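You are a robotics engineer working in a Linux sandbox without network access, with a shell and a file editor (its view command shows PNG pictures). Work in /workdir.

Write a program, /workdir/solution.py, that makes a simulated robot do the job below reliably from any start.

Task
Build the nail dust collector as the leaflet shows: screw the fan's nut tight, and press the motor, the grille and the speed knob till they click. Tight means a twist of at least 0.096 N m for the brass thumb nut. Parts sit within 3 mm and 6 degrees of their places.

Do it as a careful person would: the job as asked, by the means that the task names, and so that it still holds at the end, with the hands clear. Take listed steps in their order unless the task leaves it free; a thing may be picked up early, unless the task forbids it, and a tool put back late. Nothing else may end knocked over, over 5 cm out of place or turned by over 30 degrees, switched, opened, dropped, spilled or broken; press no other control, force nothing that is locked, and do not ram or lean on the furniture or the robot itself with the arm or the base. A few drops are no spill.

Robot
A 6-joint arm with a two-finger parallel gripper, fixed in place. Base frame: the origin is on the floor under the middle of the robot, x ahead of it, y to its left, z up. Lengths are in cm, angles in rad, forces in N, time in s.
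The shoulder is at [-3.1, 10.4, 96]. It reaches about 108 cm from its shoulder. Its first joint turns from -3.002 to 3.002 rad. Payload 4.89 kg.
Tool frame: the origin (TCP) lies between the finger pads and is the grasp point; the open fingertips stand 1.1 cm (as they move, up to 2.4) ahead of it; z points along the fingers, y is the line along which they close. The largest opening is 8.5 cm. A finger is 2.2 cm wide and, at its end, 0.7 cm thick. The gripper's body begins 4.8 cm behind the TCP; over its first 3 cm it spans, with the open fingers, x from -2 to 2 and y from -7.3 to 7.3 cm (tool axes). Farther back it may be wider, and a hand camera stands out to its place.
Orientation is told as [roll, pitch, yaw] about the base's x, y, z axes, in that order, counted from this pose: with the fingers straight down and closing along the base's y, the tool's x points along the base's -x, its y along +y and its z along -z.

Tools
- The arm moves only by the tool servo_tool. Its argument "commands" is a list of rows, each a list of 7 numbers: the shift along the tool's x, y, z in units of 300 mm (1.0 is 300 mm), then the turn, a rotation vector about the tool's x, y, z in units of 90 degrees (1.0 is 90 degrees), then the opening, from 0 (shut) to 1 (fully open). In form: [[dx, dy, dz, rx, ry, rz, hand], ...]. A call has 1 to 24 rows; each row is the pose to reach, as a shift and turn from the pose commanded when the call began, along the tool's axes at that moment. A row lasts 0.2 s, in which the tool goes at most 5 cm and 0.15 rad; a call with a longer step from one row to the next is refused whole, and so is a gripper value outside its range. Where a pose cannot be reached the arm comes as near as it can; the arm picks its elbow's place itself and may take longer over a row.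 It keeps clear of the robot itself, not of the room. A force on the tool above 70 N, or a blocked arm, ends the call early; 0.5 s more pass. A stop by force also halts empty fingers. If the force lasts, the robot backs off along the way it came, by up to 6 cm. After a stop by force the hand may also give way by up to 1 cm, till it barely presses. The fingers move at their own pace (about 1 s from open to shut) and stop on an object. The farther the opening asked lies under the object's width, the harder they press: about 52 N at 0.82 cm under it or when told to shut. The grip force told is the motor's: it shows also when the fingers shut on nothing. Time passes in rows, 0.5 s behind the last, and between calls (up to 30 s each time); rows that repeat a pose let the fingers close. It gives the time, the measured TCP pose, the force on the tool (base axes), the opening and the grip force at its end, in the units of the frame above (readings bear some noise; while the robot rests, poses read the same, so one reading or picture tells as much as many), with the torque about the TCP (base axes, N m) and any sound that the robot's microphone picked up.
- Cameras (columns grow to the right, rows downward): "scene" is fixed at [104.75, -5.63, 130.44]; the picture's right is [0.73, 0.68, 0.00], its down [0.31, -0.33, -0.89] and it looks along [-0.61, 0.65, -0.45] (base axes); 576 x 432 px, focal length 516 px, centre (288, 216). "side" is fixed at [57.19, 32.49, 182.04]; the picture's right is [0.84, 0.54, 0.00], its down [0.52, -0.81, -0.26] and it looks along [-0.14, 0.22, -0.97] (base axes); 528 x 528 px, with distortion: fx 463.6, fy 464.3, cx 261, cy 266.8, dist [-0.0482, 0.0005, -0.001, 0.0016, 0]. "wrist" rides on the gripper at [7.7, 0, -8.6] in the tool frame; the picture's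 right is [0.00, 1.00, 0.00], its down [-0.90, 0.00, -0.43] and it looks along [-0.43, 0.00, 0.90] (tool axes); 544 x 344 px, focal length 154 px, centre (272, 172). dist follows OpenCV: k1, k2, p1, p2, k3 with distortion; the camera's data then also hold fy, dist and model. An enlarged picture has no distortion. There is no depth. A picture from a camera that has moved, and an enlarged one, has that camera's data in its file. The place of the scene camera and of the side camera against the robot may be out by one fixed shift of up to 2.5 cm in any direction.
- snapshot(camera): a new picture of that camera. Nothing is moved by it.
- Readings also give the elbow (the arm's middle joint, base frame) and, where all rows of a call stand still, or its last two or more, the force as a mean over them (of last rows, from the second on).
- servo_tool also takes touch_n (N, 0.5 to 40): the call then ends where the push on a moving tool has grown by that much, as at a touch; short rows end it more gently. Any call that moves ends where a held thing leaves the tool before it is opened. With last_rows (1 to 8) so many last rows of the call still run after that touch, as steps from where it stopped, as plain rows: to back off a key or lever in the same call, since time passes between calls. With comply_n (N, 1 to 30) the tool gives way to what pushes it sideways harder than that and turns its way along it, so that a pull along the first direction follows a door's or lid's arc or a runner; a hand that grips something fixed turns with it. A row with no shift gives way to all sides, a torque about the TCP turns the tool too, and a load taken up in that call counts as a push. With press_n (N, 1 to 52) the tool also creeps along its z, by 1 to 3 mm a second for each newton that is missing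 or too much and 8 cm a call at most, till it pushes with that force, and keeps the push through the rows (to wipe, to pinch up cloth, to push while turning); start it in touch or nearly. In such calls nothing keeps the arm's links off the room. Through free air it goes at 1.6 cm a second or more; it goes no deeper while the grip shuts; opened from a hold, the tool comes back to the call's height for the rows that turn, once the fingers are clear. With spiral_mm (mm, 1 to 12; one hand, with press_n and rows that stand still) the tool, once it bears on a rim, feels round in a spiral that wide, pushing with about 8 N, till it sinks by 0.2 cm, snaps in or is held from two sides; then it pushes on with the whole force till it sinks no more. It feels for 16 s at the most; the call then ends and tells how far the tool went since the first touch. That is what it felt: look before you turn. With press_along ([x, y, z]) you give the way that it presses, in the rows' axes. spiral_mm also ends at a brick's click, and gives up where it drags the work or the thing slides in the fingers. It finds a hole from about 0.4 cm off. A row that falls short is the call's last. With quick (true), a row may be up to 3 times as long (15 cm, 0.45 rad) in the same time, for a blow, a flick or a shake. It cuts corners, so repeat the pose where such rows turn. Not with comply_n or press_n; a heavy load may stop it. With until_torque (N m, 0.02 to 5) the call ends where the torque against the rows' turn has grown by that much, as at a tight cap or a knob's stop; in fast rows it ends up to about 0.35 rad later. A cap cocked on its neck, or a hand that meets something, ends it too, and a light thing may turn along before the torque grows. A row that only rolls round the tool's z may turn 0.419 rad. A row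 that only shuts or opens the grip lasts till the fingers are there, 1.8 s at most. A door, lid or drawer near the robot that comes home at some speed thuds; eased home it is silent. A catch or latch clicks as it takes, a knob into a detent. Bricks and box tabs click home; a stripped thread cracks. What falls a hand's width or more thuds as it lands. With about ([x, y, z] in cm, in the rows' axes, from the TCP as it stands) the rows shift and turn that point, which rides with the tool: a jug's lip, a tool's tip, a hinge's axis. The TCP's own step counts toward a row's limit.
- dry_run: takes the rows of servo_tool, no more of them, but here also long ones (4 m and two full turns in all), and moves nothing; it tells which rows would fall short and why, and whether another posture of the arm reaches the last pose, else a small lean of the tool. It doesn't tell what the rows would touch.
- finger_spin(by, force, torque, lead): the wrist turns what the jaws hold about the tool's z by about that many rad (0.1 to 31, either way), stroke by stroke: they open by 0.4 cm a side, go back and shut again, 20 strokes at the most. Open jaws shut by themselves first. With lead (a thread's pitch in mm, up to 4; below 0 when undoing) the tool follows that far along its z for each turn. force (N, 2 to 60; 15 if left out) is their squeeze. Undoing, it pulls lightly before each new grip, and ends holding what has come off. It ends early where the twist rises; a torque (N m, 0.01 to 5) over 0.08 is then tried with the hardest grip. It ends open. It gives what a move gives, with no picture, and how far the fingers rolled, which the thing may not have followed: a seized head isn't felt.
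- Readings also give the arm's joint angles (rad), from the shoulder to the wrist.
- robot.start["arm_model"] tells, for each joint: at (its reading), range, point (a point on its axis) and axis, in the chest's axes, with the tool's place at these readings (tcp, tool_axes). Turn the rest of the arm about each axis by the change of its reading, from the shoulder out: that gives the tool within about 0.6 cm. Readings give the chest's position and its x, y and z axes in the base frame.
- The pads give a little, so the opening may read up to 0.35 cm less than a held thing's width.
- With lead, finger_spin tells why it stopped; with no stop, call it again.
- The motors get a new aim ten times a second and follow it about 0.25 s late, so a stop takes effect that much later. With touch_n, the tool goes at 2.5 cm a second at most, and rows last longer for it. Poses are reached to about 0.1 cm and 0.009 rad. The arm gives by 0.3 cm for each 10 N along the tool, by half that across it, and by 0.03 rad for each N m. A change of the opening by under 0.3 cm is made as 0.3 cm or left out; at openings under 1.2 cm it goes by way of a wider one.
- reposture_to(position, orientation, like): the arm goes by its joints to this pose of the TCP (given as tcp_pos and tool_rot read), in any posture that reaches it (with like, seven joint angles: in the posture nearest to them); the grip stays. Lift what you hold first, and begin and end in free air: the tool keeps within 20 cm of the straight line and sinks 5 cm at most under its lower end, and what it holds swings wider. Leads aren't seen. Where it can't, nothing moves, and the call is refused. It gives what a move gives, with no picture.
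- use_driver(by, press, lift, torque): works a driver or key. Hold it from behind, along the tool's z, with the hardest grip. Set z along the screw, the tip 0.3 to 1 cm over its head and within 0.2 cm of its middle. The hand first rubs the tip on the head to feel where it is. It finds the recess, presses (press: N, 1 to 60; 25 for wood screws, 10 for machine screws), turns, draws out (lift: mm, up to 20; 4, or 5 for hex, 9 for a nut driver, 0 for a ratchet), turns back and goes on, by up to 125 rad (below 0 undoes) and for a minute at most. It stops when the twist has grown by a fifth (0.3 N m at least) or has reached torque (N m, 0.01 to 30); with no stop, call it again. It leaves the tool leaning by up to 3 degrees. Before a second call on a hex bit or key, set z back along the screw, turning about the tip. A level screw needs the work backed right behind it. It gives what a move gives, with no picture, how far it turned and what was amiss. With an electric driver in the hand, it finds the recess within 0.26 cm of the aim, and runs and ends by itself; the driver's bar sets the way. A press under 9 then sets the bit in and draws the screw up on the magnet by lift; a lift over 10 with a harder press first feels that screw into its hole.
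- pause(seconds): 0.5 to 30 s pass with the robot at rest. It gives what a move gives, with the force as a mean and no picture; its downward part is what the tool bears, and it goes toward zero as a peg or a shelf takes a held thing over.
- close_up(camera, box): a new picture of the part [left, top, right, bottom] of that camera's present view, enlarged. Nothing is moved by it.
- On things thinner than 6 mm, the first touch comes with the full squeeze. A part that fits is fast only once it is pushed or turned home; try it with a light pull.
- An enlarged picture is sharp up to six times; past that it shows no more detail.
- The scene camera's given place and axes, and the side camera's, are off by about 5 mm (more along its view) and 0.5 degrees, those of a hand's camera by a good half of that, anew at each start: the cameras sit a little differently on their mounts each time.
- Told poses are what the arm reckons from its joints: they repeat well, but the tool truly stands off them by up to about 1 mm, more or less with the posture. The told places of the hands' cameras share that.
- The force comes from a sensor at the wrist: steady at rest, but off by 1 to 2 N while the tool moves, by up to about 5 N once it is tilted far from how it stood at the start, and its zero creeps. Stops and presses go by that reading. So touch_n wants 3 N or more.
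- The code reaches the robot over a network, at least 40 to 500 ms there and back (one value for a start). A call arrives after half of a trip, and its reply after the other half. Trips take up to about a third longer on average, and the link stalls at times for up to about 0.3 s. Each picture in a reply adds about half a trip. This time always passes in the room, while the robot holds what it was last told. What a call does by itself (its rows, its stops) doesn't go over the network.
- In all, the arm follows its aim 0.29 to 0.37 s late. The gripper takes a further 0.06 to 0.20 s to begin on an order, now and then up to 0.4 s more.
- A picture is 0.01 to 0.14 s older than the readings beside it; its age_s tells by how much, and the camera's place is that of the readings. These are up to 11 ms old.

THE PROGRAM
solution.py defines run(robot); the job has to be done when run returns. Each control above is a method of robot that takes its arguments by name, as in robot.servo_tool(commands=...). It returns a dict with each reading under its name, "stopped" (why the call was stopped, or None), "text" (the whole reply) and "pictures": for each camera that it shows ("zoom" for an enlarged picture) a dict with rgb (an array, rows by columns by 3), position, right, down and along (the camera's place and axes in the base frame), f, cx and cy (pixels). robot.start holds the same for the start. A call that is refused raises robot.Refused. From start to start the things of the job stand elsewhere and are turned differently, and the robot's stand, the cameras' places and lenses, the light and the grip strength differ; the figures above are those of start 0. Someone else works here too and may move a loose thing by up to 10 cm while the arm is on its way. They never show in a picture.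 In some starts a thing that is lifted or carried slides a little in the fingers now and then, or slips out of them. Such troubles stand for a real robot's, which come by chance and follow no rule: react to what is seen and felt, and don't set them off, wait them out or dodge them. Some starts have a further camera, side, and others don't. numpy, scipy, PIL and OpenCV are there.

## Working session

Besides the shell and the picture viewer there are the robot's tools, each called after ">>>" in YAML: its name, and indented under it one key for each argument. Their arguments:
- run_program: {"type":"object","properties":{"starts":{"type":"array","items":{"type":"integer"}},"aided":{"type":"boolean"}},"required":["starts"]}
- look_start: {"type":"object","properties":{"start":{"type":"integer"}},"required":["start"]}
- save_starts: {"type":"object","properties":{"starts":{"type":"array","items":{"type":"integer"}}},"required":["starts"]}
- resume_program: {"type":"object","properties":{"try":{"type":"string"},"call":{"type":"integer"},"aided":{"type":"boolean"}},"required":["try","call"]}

Start 0 reads:
time: 0.0
tcp_pos: [28.47, 37.53, 110.62]
tool_rot: [-0.002, 0.0, 0.003]
ft_force: [0.0, 0.0, 0.0]
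torque: [0.0, 0.0, 0.0]
gripper_width: 8.51
grasp_force: 0.1
joint angles: [0.721, -0.176, 0.0, 1.824, 1.648, 1.573, 0.717]
elbow: [0.0, -4.42, 137.79]
chest position: [-0.01, 0.0, 96.0]
chest axes: [[1.0, -0.0004, 0.0], [0.0004, 1.0, 0.0], [0.0, 0.0, 1.0]]
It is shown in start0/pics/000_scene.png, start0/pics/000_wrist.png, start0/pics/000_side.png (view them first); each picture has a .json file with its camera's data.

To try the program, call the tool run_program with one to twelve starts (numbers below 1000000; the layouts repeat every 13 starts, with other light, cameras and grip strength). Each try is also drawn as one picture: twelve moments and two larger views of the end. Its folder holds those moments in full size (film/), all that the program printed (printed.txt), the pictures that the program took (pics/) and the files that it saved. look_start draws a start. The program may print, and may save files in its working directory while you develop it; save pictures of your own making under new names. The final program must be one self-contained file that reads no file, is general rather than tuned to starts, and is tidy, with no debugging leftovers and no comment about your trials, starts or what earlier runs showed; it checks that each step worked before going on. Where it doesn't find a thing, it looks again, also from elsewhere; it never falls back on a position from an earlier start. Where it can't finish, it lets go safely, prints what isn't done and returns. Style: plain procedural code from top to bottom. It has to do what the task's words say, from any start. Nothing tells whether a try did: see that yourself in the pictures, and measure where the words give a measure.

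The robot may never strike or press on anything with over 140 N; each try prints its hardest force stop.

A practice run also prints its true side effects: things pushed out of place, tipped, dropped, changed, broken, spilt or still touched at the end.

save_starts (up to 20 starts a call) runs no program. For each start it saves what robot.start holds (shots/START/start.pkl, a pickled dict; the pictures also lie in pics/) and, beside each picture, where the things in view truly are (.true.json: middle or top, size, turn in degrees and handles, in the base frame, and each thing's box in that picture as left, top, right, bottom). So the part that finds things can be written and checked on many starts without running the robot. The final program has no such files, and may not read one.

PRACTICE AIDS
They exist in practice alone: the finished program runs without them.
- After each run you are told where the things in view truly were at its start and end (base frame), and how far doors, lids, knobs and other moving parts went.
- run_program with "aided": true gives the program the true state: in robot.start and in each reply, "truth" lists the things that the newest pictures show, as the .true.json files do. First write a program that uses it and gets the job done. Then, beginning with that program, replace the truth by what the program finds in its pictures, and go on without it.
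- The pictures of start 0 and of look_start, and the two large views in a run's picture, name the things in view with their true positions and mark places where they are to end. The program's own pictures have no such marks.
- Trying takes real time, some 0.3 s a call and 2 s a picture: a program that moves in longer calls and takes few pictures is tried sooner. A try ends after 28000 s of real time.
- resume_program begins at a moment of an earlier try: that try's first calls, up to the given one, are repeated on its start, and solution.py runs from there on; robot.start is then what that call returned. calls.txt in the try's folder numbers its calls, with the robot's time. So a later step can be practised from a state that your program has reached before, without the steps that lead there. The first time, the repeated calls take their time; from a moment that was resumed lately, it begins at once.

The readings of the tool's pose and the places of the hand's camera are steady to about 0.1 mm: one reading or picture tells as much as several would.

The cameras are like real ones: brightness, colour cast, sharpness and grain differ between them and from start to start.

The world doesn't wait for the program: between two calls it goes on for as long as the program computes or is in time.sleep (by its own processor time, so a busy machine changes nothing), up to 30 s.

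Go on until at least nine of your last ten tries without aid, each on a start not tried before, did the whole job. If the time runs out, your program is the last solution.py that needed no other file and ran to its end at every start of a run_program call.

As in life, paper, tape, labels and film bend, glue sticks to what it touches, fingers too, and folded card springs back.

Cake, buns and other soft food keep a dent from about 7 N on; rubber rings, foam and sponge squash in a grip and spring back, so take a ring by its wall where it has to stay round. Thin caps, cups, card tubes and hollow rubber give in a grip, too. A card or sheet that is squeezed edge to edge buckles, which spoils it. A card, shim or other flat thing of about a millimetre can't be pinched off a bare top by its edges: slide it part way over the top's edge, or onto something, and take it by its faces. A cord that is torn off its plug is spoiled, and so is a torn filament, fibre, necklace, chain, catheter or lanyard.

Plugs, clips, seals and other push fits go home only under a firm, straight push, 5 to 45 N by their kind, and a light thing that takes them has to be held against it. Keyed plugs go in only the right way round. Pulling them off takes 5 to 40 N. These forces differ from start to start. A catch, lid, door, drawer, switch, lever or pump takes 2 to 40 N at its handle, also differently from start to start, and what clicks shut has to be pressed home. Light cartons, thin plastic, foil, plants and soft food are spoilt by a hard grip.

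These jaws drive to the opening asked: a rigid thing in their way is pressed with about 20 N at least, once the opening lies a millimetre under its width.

```bash
cd /workdir; ls -laR . | head -50; for f in start0/pics/*.json; do echo $f; cat $f; echo; done; nproc; free -g; python3 -c "import cv2, scipy, numpy; print(cv2.__version__, scipy.__version__, numpy.__version__)"
```

```text
.:
total 16
drwxr-xr-x  4 agent agent 4096 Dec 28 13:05 .
drwxr-xr-x 22 root  root  4096 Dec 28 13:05 ..
drwxr-xr-x  2 agent agent 4096 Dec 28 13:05 pics
drwxr-xr-x  3 agent agent 4096 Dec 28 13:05 start0

./pics:
total 8
drwxr-xr-x 2 agent agent 4096 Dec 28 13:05 .
drwxr-xr-x 4 agent agent 4096 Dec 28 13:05 ..

./start0:
total 12
drwxr-xr-x 3 agent agent 4096 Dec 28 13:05 .
drwxr-xr-x 4 agent agent 4096 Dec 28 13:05 ..
drwxr-xr-x 2 agent agent 4096 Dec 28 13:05 pics

./start0/pics:
total 1140
drwxr-xr-x 2 agent agent   4096 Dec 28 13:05 .
drwxr-xr-x 3 agent agent   4096 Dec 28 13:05 ..
-rw-r--r-- 1 agent agent    196 Jan  1  1970 000_scene.json
-rw-r--r-- 1 agent agent 395469 Jan  1  1970 000_scene.png
-rw-r--r-- 1 agent agent    272 Jan  1  1970 000_side.json
-rw-r--r-- 1 agent agent 450639 Jan  1  1970 000_side.png
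-rw-r--r-- 1 agent agent    194 Jan  1  1970 000_wrist.json
-rw-r--r-- 1 agent agent 292734 Jan  1  1970 000_wrist.png
start0/pics/000_scene.json
{"position": [104.75, -5.63, 130.44], "right": [0.7291, 0.6845, 0.0], "down": [0.3111, -0.3314, -0.8907], "along": [-0.6097, 0.6494, -0.4545], "f": 516.0, "cx": 288.0, "cy": 216.0, "age_s": 0.081}
start0/pics/000_side.json
{"position": [57.19, 32.49, 182.04], "right": [0.8405, 0.5418, 0.0], "down": [0.5236, -0.8122, -0.2572], "along": [-0.1394, 0.2162, -0.9664], "f": 463.6, "cx": 261.0, "cy": 266.8, "fy": 464.3, "dist": [-0.0482, 0.0005, -0.001, 0.0016, 0], "model": "radial", "age_s": 0.07}
start0/pics/000_wrist.json
{"position": [20.74, 37.46, 119.27], "right": [-0.0022, 1.0, -0.0005], "down": [0.9024, 0.0022, 0.4307], "along": [0.4307, 0.0004, -0.9024], "f": 154.1, "cx": 272.0, "cy": 172.0, "age_s": 0.055}
2
               total        used        free      shared  buff/cache   available
Mem:               3           0           3           0           0           3
Swap:              0           0           0
4.12.0 1.16.1 2.3.5
```

View /workdir/start0/pics/000_scene.png

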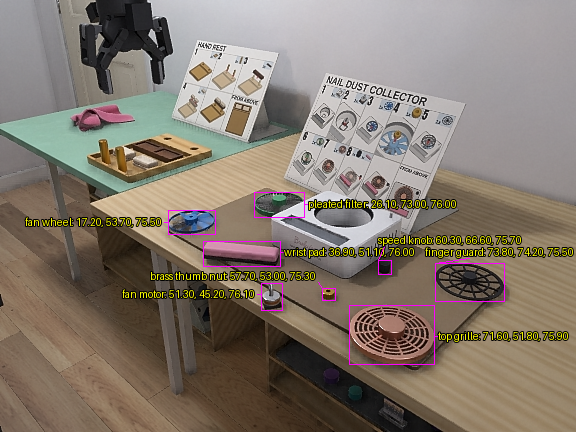

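View /workdir/start0/pics/000_wrist.png

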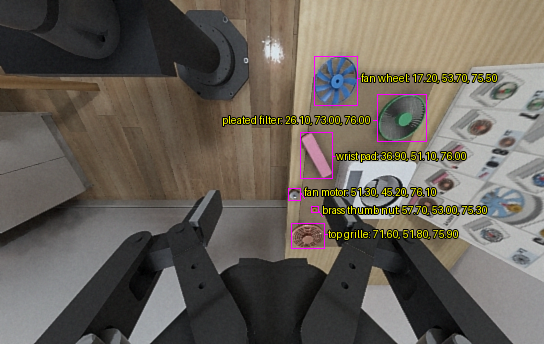

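View /workdir/start0/pics/000_side.png

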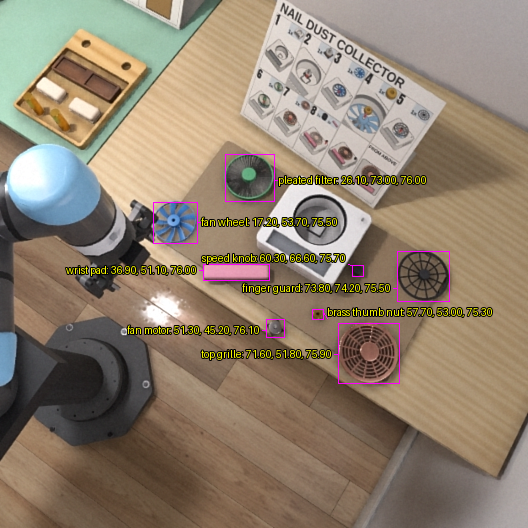

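>>> save_starts:
  starts: [0,1,2,3,4,5,6,7,8,9,10,11,12]

```text
shots/0: start.pkl, pics/000_scene.true.json, pics/000_wrist.true.json, pics/000_side.true.json
shots/1: start.pkl, pics/000_scene.true.json, pics/000_wrist.true.json, pics/000_side.true.json
shots/2: start.pkl, pics/000_scene.true.json, pics/000_wrist.true.json, pics/000_side.true.json
shots/3: start.pkl, pics/000_scene.true.json, pics/000_wrist.true.json, pics/000_side.true.json
shots/4: start.pkl, pics/000_scene.true.json, pics/000_wrist.true.json, pics/000_side.true.json
shots/5: start.pkl, pics/000_scene.true.json, pics/000_wrist.true.json, pics/000_side.true.json
shots/6: start.pkl, pics/000_scene.true.json, pics/000_wrist.true.json, pics/000_side.true.json
shots/7: start.pkl, pics/000_scene.true.json, pics/000_wrist.true.json, pics/000_side.true.json
shots/8: start.pkl, pics/000_scene.true.json, pics/000_wrist.true.json, pics/000_side.true.json
shots/9: start.pkl, pics/000_scene.true.json, pics/000_wrist.true.json, pics/000_side.true.json
shots/10: start.pkl, pics/000_scene.true.json, pics/000_wrist.true.json, pics/000_side.true.json
shots/11: start.pkl, pics/000_scene.true.json, pics/000_wrist.true.json, pics/000_side.true.json
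shots/12: start.pkl, pics/000_scene.true.json, pics/000_wrist.true.json, pics/000_side.true.json
```

```bash
cd /workdir; ls -R shots/0 shots/1; cat shots/0/pics/000_scene.true.json; echo; cat shots/0/pics/000_side.true.json; python3 -c "
import pickle
d=pickle.load(open('shots/0/start.pkl','rb'))
for k,v in d.items():
    if k=='pictures':
        for c,p in v.items(): print(c,{a:(b if a!='rgb' else b.shape) for a,b in p.items()})
    else: print(k,v)
"
```

```text
shots/0:
pics
start.pkl

shots/0/pics:
000_scene.json
000_scene.png
000_scene.true.json
000_side.json
000_side.png
000_side.true.json
000_wrist.json
000_wrist.png
000_wrist.true.json

shots/1:
pics
start.pkl

shots/1/pics:
000_scene.json
000_scene.png
000_scene.true.json
000_side.json
000_side.png
000_side.true.json
000_wrist.json
000_wrist.png
000_wrist.true.json
{"time_s": 0.0, "things": [{"name": "fan wheel", "centre": [17.2, 53.7, 75.5], "size": [10.2, 10.1, 1.5], "yaw": 59.0, "tilt": 0, "foot_top_z": [74.8, 76.3], "box": [168, 210, 215, 234]}, {"name": "finger guard", "centre": [73.8, 74.2, 75.5], "size": [11.9, 11.9, 1.5], "yaw": -142.0, "tilt": 0, "foot_top_z": [74.8, 76.3], "box": [435, 263, 504, 301]}, {"name": "pleated filter", "centre": [26.1, 73.0, 76.0], "size": [11.8, 11.8, 2.4], "yaw": -57.0, "tilt": 0, "foot_top_z": [74.8, 77.2], "box": [254, 192, 304, 217]}, {"name": "wrist pad", "centre": [36.9, 51.1, 76.0], "size": [15.0, 3.4, 2.5], "yaw": -148.0, "tilt": 0, "foot_top_z": [74.8, 77.3], "box": [203, 241, 280, 266]}, {"name": "fan motor", "centre": [51.3, 45.2, 76.1], "size": [3.0, 3.0, 4.3], "yaw": -123.0, "tilt": 0, "foot_top_z": [74.0, 78.3], "box": [261, 283, 282, 310]}, {"name": "brass thumb nut", "centre": [57.7, 53.0, 75.3], "size": [2.1, 2.1, 1.1], "yaw": 67.0, "tilt": 0, "foot_top_z":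 [74.8, 75.9], "box": [322, 288, 335, 300]}, {"name": "top grille", "centre": [71.6, 51.8, 75.9], "size": [12.9, 12.9, 2.2], "yaw": 50.0, "tilt": 0, "foot_top_z": [74.8, 77.0], "box": [349, 305, 434, 364]}, {"name": "speed knob", "centre": [60.3, 66.6, 75.7], "size": [2.0, 2.0, 1.9], "yaw": 88.0, "tilt": 0, "foot_top_z": [74.8, 76.7], "box": [378, 260, 391, 274]}]}
{"time_s": 0.0, "things": [{"name": "fan wheel", "centre": [17.2, 53.7, 75.5], "size": [10.2, 10.1, 1.5], "yaw": 59.0, "tilt": 0, "foot_top_z": [74.8, 76.3], "box": [153, 202, 197, 243]}, {"name": "finger guard", "centre": [73.8, 74.2, 75.5], "size": [11.9, 11.9, 1.5], "yaw": -142.0, "tilt": 0, "foot_top_z": [74.8, 76.3], "box": [397, 251, 449, 301]}, {"name": "pleated filter", "centre": [26.1, 73.0, 76.0], "size": [11.8, 11.8, 2.4], "yaw": -57.0, "tilt": 0, "foot_top_z": [74.8, 77.2], "box": [225, 154, 274, 201]}, {"name": "wrist pad", "centre": [36.9, 51.1, 76.0], "size": [15.0, 3.4, 2.5], "yaw": -148.0, "tilt": 0, "foot_top_z": [74.8, 77.3], "box": [203, 264, 269, 280]}, {"name": "fan motor", "centre": [51.3, 45.2, 76.1], "size": [3.0, 3.0, 4.3], "yaw": -123.0, "tilt": 0, "foot_top_z": [74.0, 78.3], "box": [266, 319, 284, 337]}, {"name": "brass thumb nut", "centre": [57.7, 53.0, 75.3], "size": [2.1, 2.1, 1.1], "yaw": 67.0, "tilt": 0, "foot_top_z": [74.8, 75.9], "box": [312, 309, 323, 319]}, {"name": "top grille", "centre": [71.6, 51.8, 75.9], "size": [12.9, 12.9, 2.2], "yaw": 50.0, "tilt": 0, "foot_top_z": [74.8, 77.0], "box": [338, 323, 399, 383]}, {"name": "speed knob", "centre": [60.3, 66.6, 75.7], "size": [2.0, 2.0, 1.9], "yaw": 88.0, "tilt": 0, "foot_top_z": [74.8, 76.7], "box": [352, 265, 363, 276]}]}stopped None
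text time: 0.0
tcp_pos: [28.47, 37.53, 110.62]
tool_rot: [-0.002, 0.0, 0.003]
ft_force: [0.0, 0.0, 0.0]
torque: [0.0, 0.0, 0.0]
gripper_width: 8.51
grasp_force: 0.1
joint angles: [0.721, -0.176, 0.0, 1.824, 1.648, 1.573, 0.717]
elbow: [0.0, -4.42, 137.79]
chest position: [-0.01, 0.0, 96.0]
chest axes: [[1.0, -0.0004, 0.0], [0.0004, 1.0, 0.0], [0.0, 0.0, 1.0]]
time 0.0
tcp_pos [28.47, 37.53, 110.62]
tool_rot [-0.002, 0.0, 0.003]
ft_force [0.0, 0.0, 0.0]
torque [0.0, 0.0, 0.0]
gripper_width 8.51
grasp_force 0.1
joint angles [0.721, -0.176, 0.0, 1.824, 1.648, 1.573, 0.717]
elbow [0.0, -4.42, 137.79]
chest position [-0.01, 0.0, 96.0]
chest axes [[1.0, -0.0004, 0.0], [0.0004, 1.0, 0.0], [0.0, 0.0, 1.0]]
scene {'position': array([104.75,  -5.63, 130.44]), 'right': array([0.7291, 0.6845, 0.    ]), 'down': array([ 0.3111, -0.3314, -0.8907]), 'along': array([-0.6097,  0.6494, -0.4545]), 'f': 516.0, 'cx': 288.0, 'cy': 216.0, 'age_s': 0.081, 'rgb': (432, 576, 3)}
wrist {'position': array([ 20.74,  37.46, 119.27]), 'right': array([-2.2e-03,  1.0e+00, -5.0e-04]), 'down': array([0.9024, 0.0022, 0.4307]), 'along': array([ 4.307e-01,  4.000e-04, -9.024e-01]), 'f': 154.1, 'cx': 272.0, 'cy': 172.0, 'age_s': 0.055, 'rgb': (344, 544, 3)}
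side {'position': array([ 57.19,  32.49, 182.04]), 'right': array([0.8405, 0.5418, 0.    ]), 'down': array([ 0.5236, -0.8122, -0.2572]), 'along': array([-0.1394,  0.2162, -0.9664]), 'f': 463.6, 'cx': 261.0, 'cy': 266.8, 'fy': 464.3, 'dist': array([-0.0482,  0.0005, -0.001 ,  0.0016,  0.    ]), 'model': 'radial', 'age_s': 0.07, 'rgb': (528, 528, 3)}
arm_model {'at': [0.721, -0.17558, 0.0, 1.82352, 1.64777, 1.57202, 0.71733], 'range': [[-2.96706, 2.96706], [-1.65806, 1.95477], [0.0, 0.0], [0.03491, 2.86234], [-1.15192, 4.76475], [-2.96706, 2.96706], [-3.05433, 3.05433]], 'point': [[6.0, 0.0, 0.0], [-3.11, 10.37, 0.0], [-3.11, 10.37, 0.0], [-0.04, -4.37, 41.85], [29.32, 21.43, 38.82], [20.94, 30.97, 38.82], [28.45, 37.56, 28.82]], 'axis': [[0.0, 0.0, 1.0], [-0.6601, 0.7511, 0.0], [0.0, 0.0, 0.0], [-0.6601, 0.7511, 0.0], [0.6601, -0.7511, 0.0], [-0.7512, -0.6601, 0.0002], [0.0006, -0.001, -1.0]], 'slides': [False, False, False, False, False, False, False], 'tcp': [28.46, 37.54, 14.62], 'tool_axes': [[-1.0, -0.0036, -0.0006], [-0.0036, 1.0, -0.001], [0.0006, -0.001, -1.0]]}
```

```bash
cd /workdir; mkdir -p v; python3 -c "
import pickle,cv2,numpy as np,json
ims=[]
for s in range(13):
    d=pickle.load(open(f'shots/{s}/start.pkl','rb'))
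    print(s,d['tcp_pos'],d['tool_rot'],d['chest position'],{c:(p['rgb'].shape,np.round(p['position'],1).tolist(),p['f'],p.get('dist')) for c,p in d['pictures'].items()})
    im=d['pictures']['scene']['rgb']
    ims.append(cv2.resize(im,(576,432)))
    t=json.load(open(f'shots/{s}/pics/000_scene.true.json'))
    for th in t['things']: print('    ',th['name'],th['centre'],th['size'],th['yaw'],th['foot_top_z'])
ims+= [np.zeros_like(ims[0])]*2
for k in range(3):
    a=ims[k*6:k*6+6]
    if len(a)<6: a+= [np.zeros_like(ims[0])]*(6-len(a))
    cv2.imwrite(f'v/scenes{k}.png',np.vstack([np.hstack(a[:3]),np.hstack(a[3:])])[:,:,::-1])
"
```

```text
0 [28.47, 37.53, 110.62] [-0.002, 0.0, 0.003] [-0.01, 0.0, 96.0] {'scene': ((432, 576, 3), [104.8, -5.6, 130.4], 516.0, None), 'wrist': ((344, 544, 3), [20.7, 37.5, 119.3], 154.1, None), 'side': ((528, 528, 3), [57.2, 32.5, 182.0], 463.6, array([-0.0482,  0.0005, -0.001 ,  0.0016,  0.    ]))}
     fan wheel [17.2, 53.7, 75.5] [10.2, 10.1, 1.5] 59.0 [74.8, 76.3]
     finger guard [73.8, 74.2, 75.5] [11.9, 11.9, 1.5] -142.0 [74.8, 76.3]
     pleated filter [26.1, 73.0, 76.0] [11.8, 11.8, 2.4] -57.0 [74.8, 77.2]
     wrist pad [36.9, 51.1, 76.0] [15.0, 3.4, 2.5] -148.0 [74.8, 77.3]
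     fan motor [51.3, 45.2, 76.1] [3.0, 3.0, 4.3] -123.0 [74.0, 78.3]
     brass thumb nut [57.7, 53.0, 75.3] [2.1, 2.1, 1.1] 67.0 [74.8, 75.9]
     top grille [71.6, 51.8, 75.9] [12.9, 12.9, 2.2] 50.0 [74.8, 77.0]
     speed knob [60.3, 66.6, 75.7] [2.0, 2.0, 1.9] 88.0 [74.8, 76.7]
1 [19.37, 61.34, 101.64] [0.0, 0.0, -0.002] [-0.01, -0.02, 96.0] {'scene': ((432, 576, 3), [-58.3, 13.0, 120.3], 593.5, None), 'wrist': ((344, 544, 3), [11.7, 61.4, 110.3], 154.1, None), 'side': ((528, 528, 3), [47.3, 46.3, 174.6], 564.0, array([-0.0482,  0.0005, -0.001 ,  0.0016,  0.    ]))}
     fan wheel [14.8, 65.3, 75.5] [10.2, 10.1, 1.5] -13.0 [74.8, 76.3]
     finger guard [64.4, 84.1, 75.5] [11.9, 11.9, 1.5] -112.0 [74.8, 76.3]
     pleated filter [22.9, 84.5, 76.0] [11.8, 11.8, 2.4] -1.0 [74.8, 77.2]
     wrist pad [35.5, 62.3, 76.0] [15.0, 3.4, 2.5] 3.0 [74.8, 77.3]
     fan motor [26.7, 71.8, 76.3] [3.0, 3.0, 4.3] -145.0 [74.7, 77.8]
     brass thumb nut [55.3, 64.6, 75.3] [2.1, 2.1, 1.1] 149.0 [74.8, 75.9]
     top grille [70.6, 64.9, 75.9] [12.9, 12.9, 2.2] 97.0 [74.8, 77.0]
     speed knob [55.1, 69.8, 75.7] [2.0, 2.0, 1.9] -155.0 [74.8, 76.7]
     dust collector housing [42.0, 78.4, 78.4] [20.0, 18.8, 7.2] 0.0 [74.8, 82.0]
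     brown parts board [42.0, 73.5, 74.4] [63.0, 31.0, 0.8] 0.0 [74.0, 74.8]
2 [39.0, 20.59, 103.36] [-0.002, 0.003, 0.005] [0.01, -0.0, 96.01] {'scene': ((432, 576, 3), [-32.9, 20.1, 112.5], 524.3, None), 'wrist': ((344, 544, 3), [31.4, 20.5, 112.1], 154.1, None), 'side': ((528, 528, 3), [76.5, 36.8, 172.4], 448.8, array([-0.0482,  0.0005, -0.001 ,  0.0016,  0.    ]))}
     fan wheel [15.5, 46.2, 75.6] [10.2, 10.1, 1.5] -55.0 [73.7, 77.4]
     finger guard [68.2, 63.4, 75.5] [11.9, 11.9, 1.5] -66.0 [74.8, 76.3]
     pleated filter [16.3, 64.4, 76.0] [11.8, 11.8, 2.4] -172.0 [74.8, 77.2]
     wrist pad [33.1, 40.3, 76.0] [15.0, 3.4, 2.5] -35.0 [74.8, 77.3]
     fan motor [30.7, 52.7, 76.3] [3.0, 3.0, 4.3] 46.0 [74.7, 77.8]
     brass thumb nut [58.2, 45.3, 75.3] [2.1, 2.1, 1.1] 160.0 [74.8, 75.9]
     top grille [74.6, 42.5, 75.9] [12.9, 12.9, 2.2] 10.0 [73.8, 78.0]
     speed knob [57.4, 41.1, 75.7] [2.0, 2.0, 1.9] 161.0 [74.8, 76.7]
     brown parts board [47.0, 53.5, 74.4] [63.0, 31.0, 0.8] 0.0 [74.0, 74.8]
3 [12.34, 42.15, 107.63] [0.0, 0.0, 0.0] [-0.01, -0.0, 96.02] {'scene': ((432, 576, 3), [-65.5, -3.4, 120.7], 593.5, None), 'wrist': ((344, 544, 3), [4.8, 42.1, 116.3], 154.1, None), 'side': ((528, 528, 3), [62.2, 16.1, 207.2], 628.2, array([-0.0482,  0.0005, -0.001 ,  0.0016,  0.    ]))}
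     fan wheel [13.0, 51.6, 75.5] [10.2, 10.1, 1.5] -6.0 [74.8, 76.3]
     finger guard [66.0, 66.5, 75.5] [11.9, 11.9, 1.5] 0.0 [74.8, 76.3]
     pleated filter [13.7, 67.5, 76.0] [11.8, 11.8, 2.4] 120.0 [74.8, 77.2]
     wrist pad [35.5, 47.3, 76.0] [15.0, 3.4, 2.5] 3.0 [74.8, 77.3]
     fan motor [29.1, 61.9, 76.3] [3.0, 3.0, 4.3] 63.0 [74.7, 77.8]
     brass thumb nut [44.5, 41.6, 74.5] [2.1, 2.1, 1.1] 1.0 [74.0, 75.1]
     top grille [65.8, 50.7, 75.9] [12.9, 12.9, 2.2] 0.0 [74.8, 77.0]
     speed knob [56.8, 58.0, 75.7] [2.0, 2.0, 1.9] 0.0 [74.8, 76.7]
4 [31.67, 48.58, 103.58] [0.0, 0.0, 0.0] [-0.01, -0.01, 96.0] {'scene': ((432, 576, 3), [-35.3, 33.8, 108.7], 537.0, None), 'wrist': ((344, 544, 3), [24.0, 48.5, 112.3], 154.1, None), 'side': ((528, 528, 3), [53.0, 61.9, 179.1], 524.7, array([-0.0482,  0.0005, -0.001 ,  0.0016,  0.    ]))}
     fan wheel [16.7, 54.5, 75.5] [10.2, 10.1, 1.5] 67.0 [74.8, 76.3]
     finger guard [66.5, 79.7, 75.5] [11.9, 11.9, 1.5] 0.0 [74.8, 76.3]
     pleated filter [20.9, 79.7, 76.0] [11.8, 11.8, 2.4] 160.0 [74.8, 77.2]
     wrist pad [35.5, 57.3, 76.0] [15.0, 3.4, 2.5] 3.0 [74.8, 77.3]
     fan motor [48.6, 60.6, 76.3] [3.0, 3.0, 4.3] 40.0 [74.7, 77.8]
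     brass thumb nut [54.1, 54.1, 75.3] [2.1, 2.1, 1.1] -121.0 [74.8, 75.9]
     top grille [71.0, 57.9, 75.8] [12.9, 12.9, 2.2] 165.0 [73.9, 77.8]
     speed knob [55.7, 61.4, 75.7] [2.0, 2.0, 1.9] 161.0 [74.8, 76.7]
     brown parts board [42.0, 68.5, 74.4] [63.0, 31.0, 0.8] 0.0 [74.0, 74.8]
     dust collector housing [42.0, 73.4, 78.4] [20.0, 18.8, 7.2] 0.0 [74.8, 82.0]
5 [22.92, 36.86, 104.01] [-0.001, 0.0, 0.004] [-0.01, 0.0, 96.01] {'scene': ((432, 576, 3), [-61.4, 3.1, 125.1], 593.5, None), 'wrist': ((344, 544, 3), [15.3, 36.9, 112.7], 154.1, None), 'side': ((528, 528, 3), [73.4, 32.2, 175.7], 483.8, array([-0.0482,  0.0005, -0.001 ,  0.0016,  0.    ]))}
     fan wheel [15.3, 50.6, 75.5] [10.2, 10.1, 1.5] -156.0 [73.8, 77.3]
     finger guard [71.0, 66.5, 75.5] [11.9, 11.9, 1.5] 0.0 [74.8, 76.3]
     pleated filter [17.9, 74.9, 75.9] [11.8, 11.8, 2.4] 101.0 [73.9, 77.9]
     wrist pad [40.1, 43.2, 76.0] [15.0, 3.4, 2.5] -24.0 [74.8, 77.3]
     fan motor [32.6, 62.3, 76.3] [3.0, 3.0, 4.3] 44.0 [74.7, 77.8]
     brass thumb nut [62.0, 43.5, 75.3] [2.1, 2.1, 1.1] 54.0 [74.8, 75.9]
     top grille [76.3, 47.6, 75.8] [12.9, 12.9, 2.2] 67.0 [73.9, 77.7]
     speed knob [62.8, 52.4, 75.7] [2.0, 2.0, 1.9] 14.0 [74.8, 76.7]
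     brown parts board [47.0, 58.5, 74.4] [63.0, 31.0, 0.8] 0.0 [74.0, 74.8]
     dust collector housing [47.0, 63.4, 78.4] [20.0, 18.8, 7.2] 0.0 [74.8, 82.0]
6 [52.41, 19.98, 106.72] [0.002, 0.0, 0.0] [0.01, -0.01, 96.0] {'scene': ((432, 576, 3), [-32.0, 69.0, 114.8], 502.5, None), 'wrist': ((344, 544, 3), [44.8, 20.0, 115.4], 154.1, None), 'side': ((528, 528, 3), [76.5, 34.8, 172.2], 426.1, array([-0.0482,  0.0005, -0.001 ,  0.0016,  0.    ]))}
     fan wheel [18.8, 45.5, 75.5] [10.2, 10.1, 1.5] 50.0 [74.8, 76.3]
     finger guard [71.0, 66.5, 75.5] [11.9, 11.9, 1.5] 0.0 [74.8, 76.3]
     pleated filter [22.6, 69.9, 76.0] [11.8, 11.8, 2.4] 80.0 [74.8, 77.2]
     wrist pad [35.8, 46.0, 76.0] [15.0, 3.4, 2.5] -157.0 [74.8, 77.3]
     fan motor [58.2, 48.0, 76.3] [3.0, 3.0, 4.3] -79.0 [74.7, 77.8]
     brass thumb nut [57.0, 42.5, 75.1] [2.1, 2.1, 1.1] 143.0 [73.7, 76.5]
     top grille [75.7, 48.7, 75.9] [12.9, 12.9, 2.2] -38.0 [74.8, 77.0]
     speed knob [50.8, 46.2, 75.7] [2.0, 2.0, 1.9] 115.0 [74.8, 76.7]
7 [48.76, 40.75, 106.95] [0.0, 0.0, 0.0] [0.01, -0.01, 95.99] {'scene': ((432, 576, 3), [-27.1, 36.2, 117.2], 511.6, None), 'wrist': ((344, 544, 3), [41.1, 40.8, 115.6], 154.1, None), 'side': ((528, 528, 3), [52.9, 42.0, 175.5], 503.8, array([-0.0482,  0.0005, -0.001 ,  0.0016,  0.    ]))}
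     fan wheel [24.2, 54.7, 75.5] [10.2, 10.1, 1.5] 54.0 [74.8, 76.3]
     finger guard [71.0, 76.5, 75.5] [11.9, 11.9, 1.5] 0.0 [74.8, 76.3]
     pleated filter [23.6, 79.3, 76.0] [11.8, 11.8, 2.4] -150.0 [74.8, 77.2]
     wrist pad [43.1, 58.6, 76.0] [15.0, 3.4, 2.5] 171.0 [74.8, 77.3]
     fan motor [54.6, 52.2, 75.6] [3.0, 3.0, 4.3] -144.0 [73.2, 78.0]
     brass thumb nut [61.9, 60.5, 75.3] [2.1, 2.1, 1.1] -7.0 [74.8, 75.9]
     top grille [75.3, 56.2, 75.8] [12.9, 12.9, 2.2] 163.0 [73.8, 77.7]
     speed knob [61.8, 68.0, 75.7] [2.0, 2.0, 1.9] 0.0 [74.8, 76.7]
     brown parts board [47.0, 68.5, 74.4] [63.0, 31.0, 0.8] 0.0 [74.0, 74.8]
     dust collector housing [47.0, 73.4, 78.4] [20.0, 18.8, 7.2] 0.0 [74.8, 82.0]
8 [42.26, 21.21, 111.52] [0.0, -0.002, 0.0] [0.02, 0.01, 95.99] {'scene': ((432, 576, 3), [-62.5, 16.6, 140.0], 593.5, None), 'wrist': ((344, 544, 3), [34.6, 21.2, 120.2], 154.1, None), 'side': ((528, 528, 3), [22.2, 34.6, 177.4], 470.5, array([-0.0482,  0.0005, -0.001 ,  0.0016,  0.    ]))}
     fan wheel [15.8, 54.5, 75.5] [10.2, 10.1, 1.5] 45.0 [74.8, 76.3]
     finger guard [76.2, 73.5, 75.5] [11.9, 11.9, 1.5] 16.0 [74.8, 76.3]
     pleated filter [20.9, 78.8, 76.0] [11.8, 11.8, 2.4] -89.0 [74.8, 77.2]
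     wrist pad [40.5, 57.3, 76.0] [15.0, 3.4, 2.5] 3.0 [74.8, 77.3]
     fan motor [57.1, 54.9, 76.3] [3.0, 3.0, 4.3] 59.0 [74.7, 77.8]
     brass thumb nut [38.4, 52.3, 75.0] [2.1, 2.1, 1.1] 26.0 [73.9, 76.2]
     top grille [73.7, 56.3, 75.9] [12.9, 12.9, 2.2] -66.0 [73.9, 77.8]
     speed knob [51.0, 60.4, 75.7] [2.0, 2.0, 1.9] 150.0 [74.8, 76.7]
9 [48.11, 21.35, 107.82] [0.0, 0.0, 0.0] [-0.0, -0.0, 96.02] {'scene': ((432, 576, 3), [-23.7, 37.4, 123.9], 514.5, None), 'wrist': ((344, 544, 3), [40.5, 21.3, 116.5], 154.1, None), 'side': ((528, 528, 3), [54.6, 35.9, 179.3], 483.2, array([-0.0482,  0.0005, -0.001 ,  0.0016,  0.    ]))}
     fan wheel [27.9, 48.0, 75.5] [10.2, 10.1, 1.5] -87.0 [74.8, 76.3]
     finger guard [82.9, 71.1, 75.5] [11.9, 11.9, 1.5] -93.0 [74.8, 76.3]
     pleated filter [32.3, 68.4, 76.0] [11.8, 11.8, 2.4] -38.0 [74.8, 77.2]
     wrist pad [42.2, 45.2, 76.0] [15.0, 3.4, 2.5] -48.0 [74.8, 77.3]
     fan motor [66.3, 62.7, 76.3] [3.0, 3.0, 4.3] -23.0 [74.7, 77.8]
     brass thumb nut [64.8, 44.7, 75.3] [2.1, 2.1, 1.1] 113.0 [74.8, 75.9]
     top grille [81.8, 49.0, 75.9] [12.9, 12.9, 2.2] 115.0 [74.8, 77.0]
     speed knob [52.2, 47.6, 75.7] [2.0, 2.0, 1.9] 11.0 [74.8, 76.7]
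10 [26.72, 47.04, 109.71] [0.0, -0.002, 0.0] [-0.01, -0.01, 96.01] {'scene': ((432, 576, 3), [-21.9, 18.0, 109.6], 531.6, None), 'wrist': ((344, 544, 3), [19.1, 46.9, 118.4], 154.1, None), 'side': ((528, 528, 3), [44.9, 18.3, 173.2], 491.1, array([-0.0482,  0.0005, -0.001 ,  0.0016,  0.    ]))}
     fan wheel [27.6, 47.4, 75.5] [10.2, 10.1, 1.5] -147.0 [74.8, 76.3]
     finger guard [81.0, 66.5, 75.5] [11.9, 11.9, 1.5] 0.0 [74.8, 76.3]
     pleated filter [30.8, 72.5, 76.0] [11.8, 11.8, 2.4] -85.0 [74.8, 77.2]
     wrist pad [52.8, 49.2, 76.0] [15.0, 3.4, 2.5] -179.0 [74.8, 77.3]
     fan motor [65.6, 40.5, 76.1] [3.0, 3.0, 4.3] -72.0 [74.0, 78.3]
     brass thumb nut [42.6, 46.8, 75.3] [2.1, 2.1, 1.1] 70.0 [74.8, 75.9]
     top grille [84.1, 49.4, 75.9] [12.9, 12.9, 2.2] 118.0 [74.8, 77.0]
     speed knob [72.7, 50.5, 75.7] [2.0, 2.0, 1.9] -90.0 [74.8, 76.7]
11 [55.87, 15.29, 102.58] [0.0, 0.0, -0.002] [0.01, -0.02, 96.01] {'scene': ((432, 576, 3), [-27.8, 30.5, 125.2], 536.2, None), 'wrist': ((344, 544, 3), [48.3, 15.3, 111.2], 154.1, None), 'side': ((528, 528, 3), [46.4, 42.8, 180.2], 455.2, array([-0.0482,  0.0005, -0.001 ,  0.0016,  0.    ]))}
     fan wheel [25.5, 52.4, 75.5] [10.2, 10.1, 1.5] 60.0 [74.8, 76.3]
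     finger guard [76.0, 71.5, 75.5] [11.9, 11.9, 1.5] 0.0 [74.8, 76.3]
     pleated filter [33.1, 75.1, 76.0] [11.8, 11.8, 2.4] 16.0 [74.8, 77.2]
     wrist pad [43.7, 51.7, 76.0] [15.0, 3.4, 2.5] 39.0 [74.8, 77.3]
     fan motor [65.1, 56.3, 76.3] [3.0, 3.0, 4.3] -154.0 [74.7, 77.8]
     brass thumb nut [63.0, 47.5, 75.1] [2.1, 2.1, 1.1] -159.0 [73.8, 76.4]
     top grille [75.8, 55.7, 75.9] [12.9, 12.9, 2.2] 0.0 [74.8, 77.0]
     speed knob [66.8, 63.0, 75.7] [2.0, 2.0, 1.9] 0.0 [74.8, 76.7]
12 [39.16, 50.41, 109.12] [0.0, 0.0, 0.0] [-0.01, 0.01, 95.99] {'scene': ((432, 576, 3), [-37.8, 41.4, 113.0], 588.9, None), 'wrist': ((344, 544, 3), [31.4, 50.4, 117.8], 154.1, None), 'side': ((528, 528, 3), [78.6, 36.8, 176.4], 437.6, array([-0.0482,  0.0005, -0.001 ,  0.0016,  0.    ]))}
     fan wheel [18.4, 44.4, 75.5] [10.2, 10.1, 1.5] 53.0 [74.8, 76.3]
     finger guard [76.8, 63.7, 75.5] [11.9, 11.9, 1.5] 94.0 [74.8, 76.3]
     pleated filter [16.4, 65.6, 76.0] [11.8, 11.8, 2.4] -1.0 [74.8, 77.2]
     wrist pad [40.5, 42.3, 76.0] [15.0, 3.4, 2.5] 3.0 [74.8, 77.3]
     fan motor [52.4, 36.6, 75.5] [3.0, 3.0, 4.3] 26.0 [73.9, 77.0]
     brass thumb nut [28.4, 44.1, 75.3] [2.1, 2.1, 1.1] 103.0 [74.8, 75.9]
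     top grille [76.8, 42.8, 75.8] [12.9, 12.9, 2.2] 48.0 [73.9, 77.7]
     speed knob [54.8, 44.0, 75.7] [2.0, 2.0, 1.9] 45.0 [74.8, 76.7]
     dust collector housing [47.0, 58.4, 78.4] [20.0, 18.8, 7.2] 0.0 [74.8, 82.0]
     brown parts board [47.0, 53.5, 74.4] [63.0, 31.0, 0.8] 0.0 [74.0, 74.8]
```

View /workdir/v/scenes0.png

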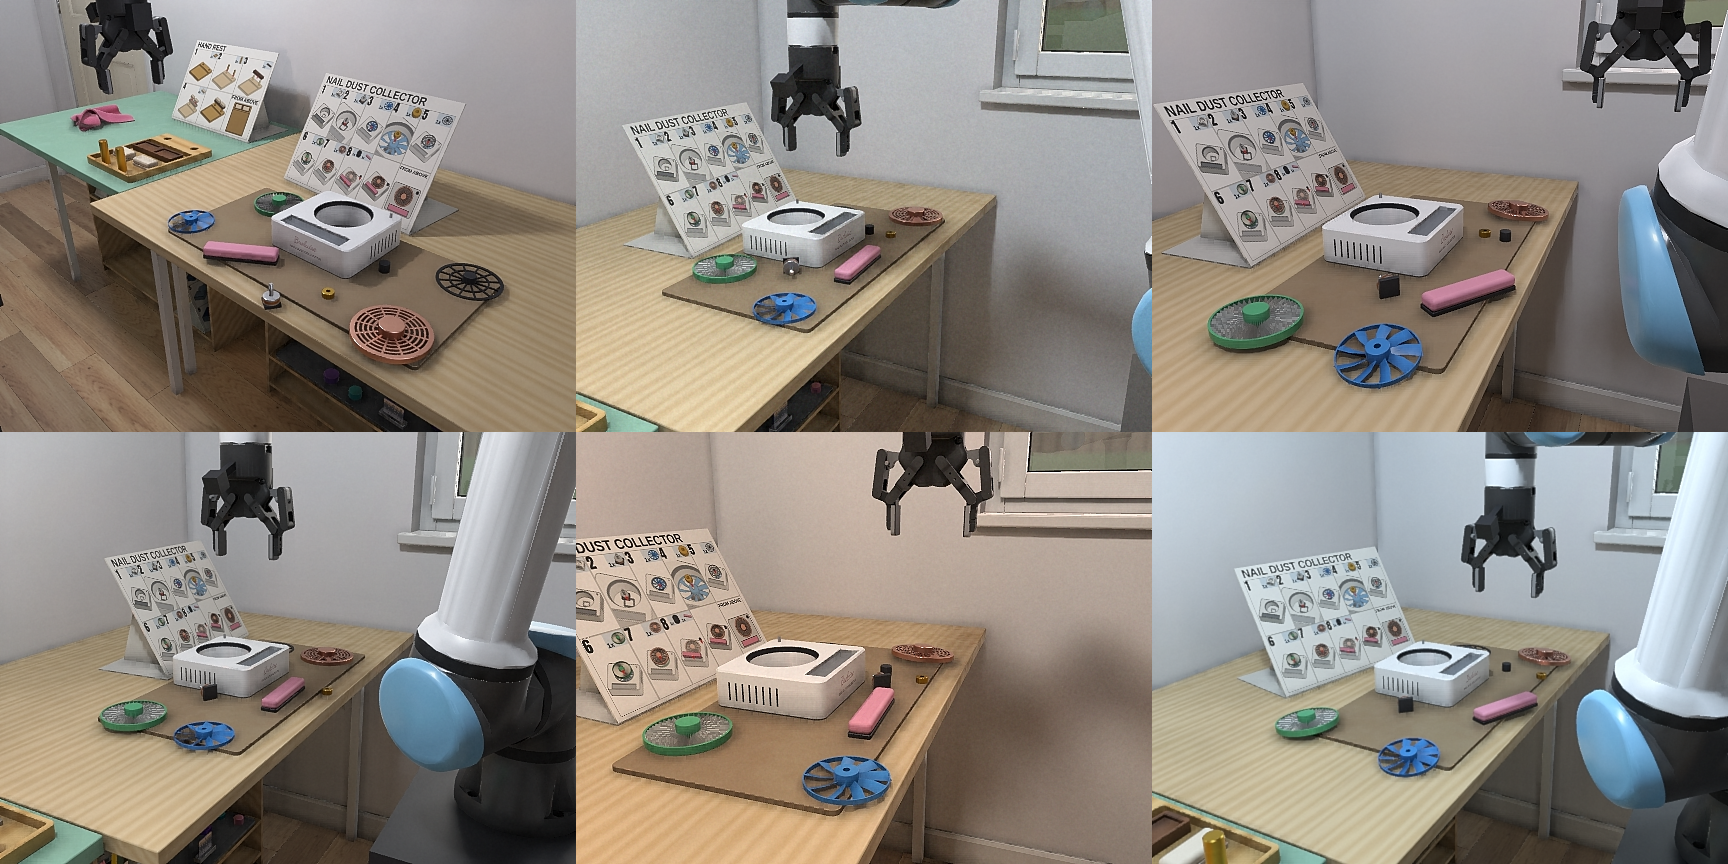

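View /workdir/v/scenes1.png

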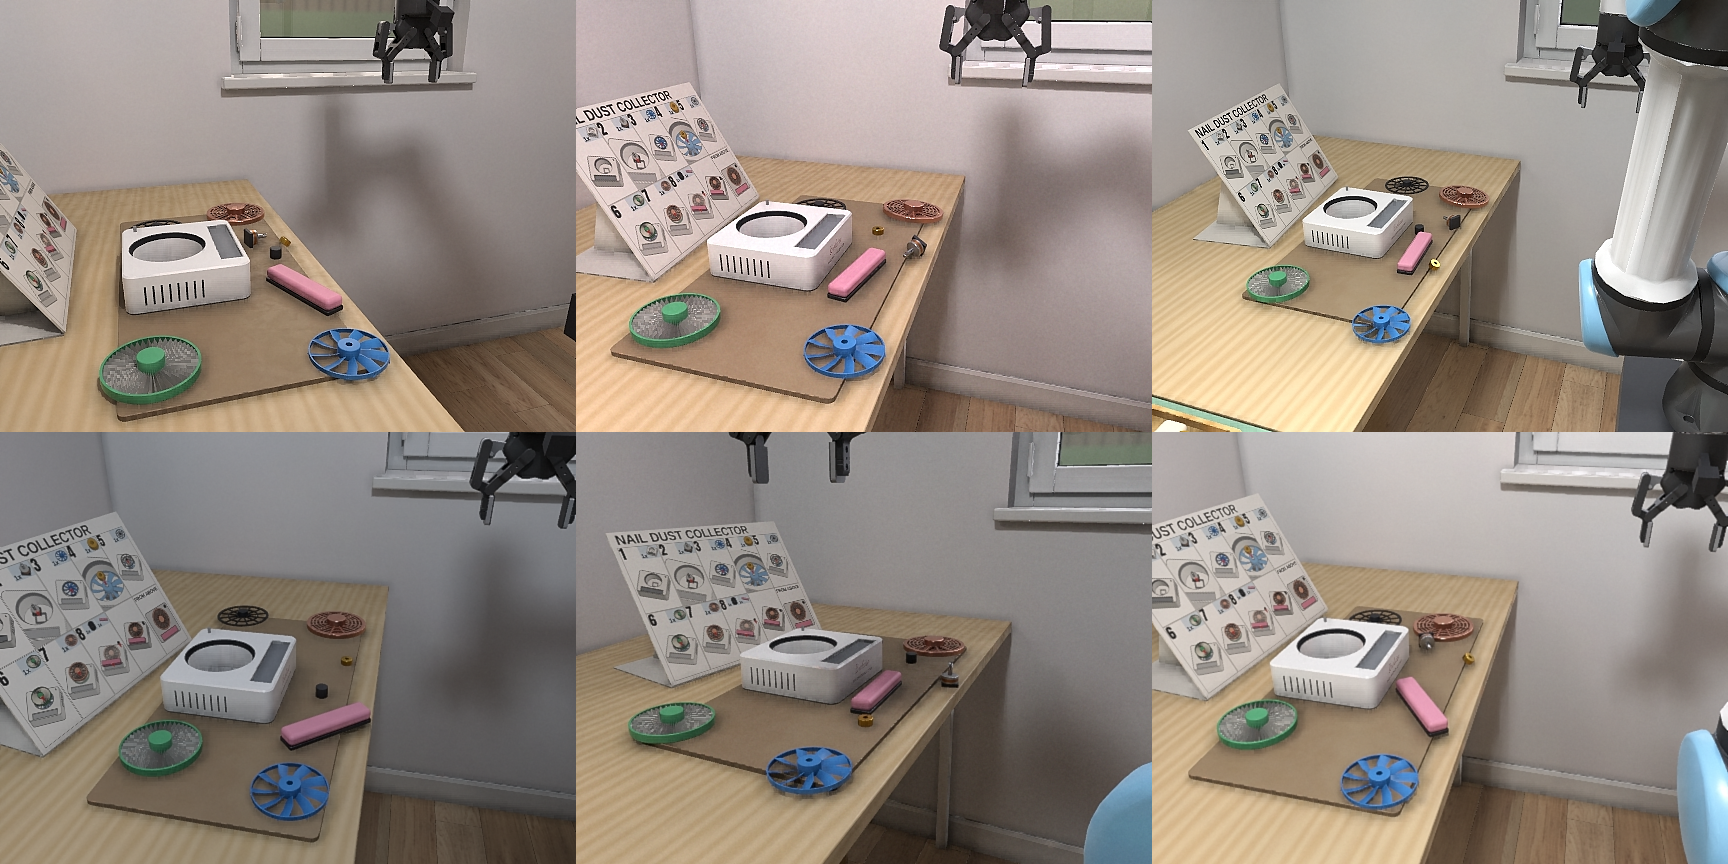

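```bash
cd /workdir; cat > solution.py <<'EOF'
import numpy as np, cv2
def run(robot):
    print(robot.start.get('truth'))
    boxes=[('side',[240,0,450,210]),('side',[262,20,350,108]),('side',[310,50,398,138]),('side',[360,80,448,168]),('side',[240,70,328,158]),('side',[300,110,388,198]),('side',[250,170,380,300]),('scene',[280,70,470,230]),('scene',[260,180,410,290])]
    for i,(c,b) in enumerate(boxes):
        r=robot.close_up(camera=c,box=b)
        p=r['pictures']['zoom']
        print(r['text'],{k:(v if k!='rgb' else v.shape) for k,v in p.items()})
EOF
```

```text
(no output)
```

>>> run_program:
  starts: [0]
  aided: true

```text
start 0: the program ran to its end; ended at 6 s after 9 calls; force stops 0; side effects: none; picture: runs/002_start0/film.png
truly, at the start (base frame, cm): fan wheel middle [17.2, 53.7, 75.5], turned 59.0 degrees; finger guard middle [73.8, 74.2, 75.5], turned -142.0 degrees; pleated filter middle [26.1, 73.0, 76.0], turned -57.0 degrees; wrist pad middle [36.9, 51.1, 76.0], turned -148.0 degrees; fan motor middle [51.3, 45.2, 76.1], turned -123.0 degrees; brass thumb nut middle [57.7, 53.0, 75.3], turned 67.0 degrees; top grille middle [71.6, 51.8, 75.9], turned 50.0 degrees; speed knob middle [60.3, 66.6, 75.7], turned 88.0 degrees
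truly, at the end (base frame, cm): fan wheel middle [17.2, 53.7, 75.5], turned 59.0 degrees; finger guard middle [73.8, 74.2, 75.5], turned -142.0 degrees; pleated filter middle [26.1, 73.0, 76.0], turned -57.0 degrees; wrist pad middle [36.9, 51.1, 76.0], turned -148.0 degrees; fan motor middle [51.3, 45.2, 76.1], turned -123.0 degrees; brass thumb nut middle [57.7, 53.0, 75.3], turned 67.0 degrees; top grille middle [71.6, 51.8, 75.9], turned 50.0 degrees; speed knob middle [60.3, 66.6, 75.7], turned 88.0 degrees
,  0.2162, -0.9664]), 'f': 1136.2, 'cx': 54.0, 'cy': 667.0, 'age_s': 0.1, 'rgb': (528, 528, 3)}
5.84 times; it has an f, cx and cy of its own {'position': array([ 57.19,  32.49, 182.04]), 'right': array([0.8405, 0.5418, 0.    ]), 'down': array([ 0.5236, -0.8122, -0.2572]), 'along': array([-0.1394,  0.2162, -0.9664]), 'f': 2705.4, 'cx': -1.1, 'cy': 1457.4, 'age_s': 0.083, 'rgb': (528, 528, 3)}
5.86 times; it has an f, cx and cy of its own {'position': array([ 57.19,  32.49, 182.04]), 'right': array([0.8405, 0.5418, 0.    ]), 'down': array([ 0.5236, -0.8122, -0.2572]), 'along': array([-0.1394,  0.2162, -0.9664]), 'f': 2715.7, 'cx': -285.9, 'cy': 1283.7, 'age_s': 0.065, 'rgb': (528, 528, 3)}
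5.86 times; it has an f, cx and cy of its own {'position': array([ 57.19,  32.49, 182.04]), 'right': array([0.8405, 0.5418, 0.    ]), 'down': array([ 0.5236, -0.8122, -0.2572]), 'along': array([-0.1394,  0.2162, -0.9664]), 'f': 2718.2, 'cx': -582.3, 'cy': 1108.1, 'age_s': 0.111, 'rgb': (528, 528, 3)}
5.92 times; it has an f, cx and cy of its own {'position': array([ 57.19,  32.49, 182.04]), 'right': array([0.8405, 0.5418, 0.    ]), 'down': array([ 0.5236, -0.8122, -0.2572]), 'along': array([-0.1394,  0.2162, -0.9664]), 'f': 2744.0, 'cx': 127.5, 'cy': 1172.2, 'age_s': 0.094, 'rgb': (528, 528, 3)}
5.94 times; it has an f, cx and cy of its own {'position': array([ 57.19,  32.49, 182.04]), 'right': array([0.8405, 0.5418, 0.    ]), 'down': array([ 0.5236, -0.8122, -0.2572]), 'along': array([-0.1394,  0.2162, -0.9664]), 'f': 2751.8, 'cx': -231.2, 'cy': 935.7, 'age_s': 0.067, 'rgb': (528, 528, 3)}
4.05 times; it has an f, cx and cy of its own {'position': array([ 57.19,  32.49, 182.04]), 'right': array([0.8405, 0.5418, 0.    ]), 'down': array([ 0.5236, -0.8122, -0.2572]), 'along': array([-0.1394,  0.2162, -0.9664]), 'f': 1877.5, 'cx': 44.5, 'cy': 392.9, 'age_s': 0.086, 'rgb': (528, 528, 3)}
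2.70 times; it has an f, cx and cy of its own {'position': array([104.75,  -5.63, 130.44]), 'right': array([0.7291, 0.6845, 0.    ]), 'down': array([ 0.3111, -0.3314, -0.8907]), 'along': array([-0.6097,  0.6494, -0.4545]), 'f': 1393.2, 'cx': 53.1, 'cy': 394.2, 'age_s': 0.086, 'rgb': (432, 576, 3)}
3.84 times; it has an f, cx and cy of its own {'position': array([104.75,  -5.63, 130.44]), 'right': array([0.7291, 0.6845, 0.    ]), 'down': array([ 0.3111, -0.3314, -0.8907]), 'along': array([-0.6097,  0.6494, -0.4545]), 'f': 1981.4, 'cx': 107.5, 'cy': 143.0, 'age_s': 0.065, 'rgb': (432, 576, 3)}
```

```bash
cd /workdir; ls -R runs/002_start0; head -c 1500 runs/002_start0/printed.txt; cat runs/002_start0/calls.txt
```

```text
runs/002_start0:
calls.txt
film
film.png
pics
printed.txt
solution.py

runs/002_start0/film:
00_0s.png
01_0s.png
02_0s.png
03_5s.png
04_5s.png
05_5s.png
06_5s.png
07_5s.png
08_5s.png
09_6s.png
10_6s.png
11_6s.png

runs/002_start0/pics:
000_scene.json
000_scene.png
000_side.json
000_side.png
000_wrist.json
000_wrist.png
001_zoom.json
001_zoom.png
002_zoom.json
002_zoom.png
003_zoom.json
003_zoom.png
004_zoom.json
004_zoom.png
005_zoom.json
005_zoom.png
006_zoom.json
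006_zoom.png
007_zoom.json
007_zoom.png
008_zoom.json
008_zoom.png
009_zoom.json
009_zoom.png
[{'name': 'fan wheel', 'centre': [17.2, 53.7, 75.5], 'size': [10.2, 10.1, 1.5], 'yaw': 59.0, 'tilt': 0, 'foot_top_z': [74.8, 76.3]}, {'name': 'finger guard', 'centre': [73.8, 74.2, 75.5], 'size': [11.9, 11.9, 1.5], 'yaw': -142.0, 'tilt': 0, 'foot_top_z': [74.8, 76.3]}, {'name': 'pleated filter', 'centre': [26.1, 73.0, 76.0], 'size': [11.8, 11.8, 2.4], 'yaw': -57.0, 'tilt': 0, 'foot_top_z': [74.8, 77.2]}, {'name': 'wrist pad', 'centre': [36.9, 51.1, 76.0], 'size': [15.0, 3.4, 2.5], 'yaw': -148.0, 'tilt': 0, 'foot_top_z': [74.8, 77.3]}, {'name': 'fan motor', 'centre': [51.3, 45.2, 76.1], 'size': [3.0, 3.0, 4.3], 'yaw': -123.0, 'tilt': 0, 'foot_top_z': [74.0, 78.3]}, {'name': 'brass thumb nut', 'centre': [57.7, 53.0, 75.3], 'size': [2.1, 2.1, 1.1], 'yaw': 67.0, 'tilt': 0, 'foot_top_z': [74.8, 75.9]}, {'name': 'top grille', 'centre': [71.6, 51.8, 75.9], 'size': [12.9, 12.9, 2.2], 'yaw': 50.0, 'tilt': 0, 'foot_top_z': [74.8, 77.0]}, {'name': 'speed knob', 'centre': [60.3, 66.6, 75.7], 'size': [2.0, 2.0, 1.9], 'yaw': 88.0, 'tilt': 0, 'foot_top_z': [74.8, 76.7]}]
2.45 times; it has an f, cx and cy of its own {'position': array([ 57.19,  32.49, 182.04]), 'right': array([0.8405, 0.5418, 0.    ]), 'down': array([ 0.5236, -0.8122, -0.2572]), 'along': array([-0.1394,  0.2162, -0.9664]), 'f': 1136.2, 'cx': 54.0, 'cy': 667.0, 'age_s': 0.1, 'rgb': (528, 528, 3)}
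5.84 times; it has an f, cx and cy of its own {'position': array([ 57.19,  32.49, 182.04]), 'right': array([0.8405, 0.5418, 0.    1 0.2 s close_up
2 0.9 s close_up
3 1.5 s close_up
4 2.1 s close_up
5 2.8 s close_up
6 3.4 s close_up
7 4.0 s close_up
8 4.6 s close_up
9 5.2 s close_up
```

```bash
cd /workdir; python3 -c "
import cv2,numpy as np
a=[cv2.imread(f'runs/002_start0/pics/00{i}_zoom.png') for i in range(1,7)]
cv2.imwrite('v/a.png',np.vstack([np.hstack(a[:3]),np.hstack(a[3:])]))
a=[cv2.resize(cv2.imread(f'runs/002_start0/pics/00{i}_zoom.png'),None,fx=s,fy=s,interpolation=cv2.INTER_CUBIC) for i,s in ((7,864/528),(8,2))]
cv2.imwrite('v/b.png',np.hstack(a))
"
```

```text
(no output)
```

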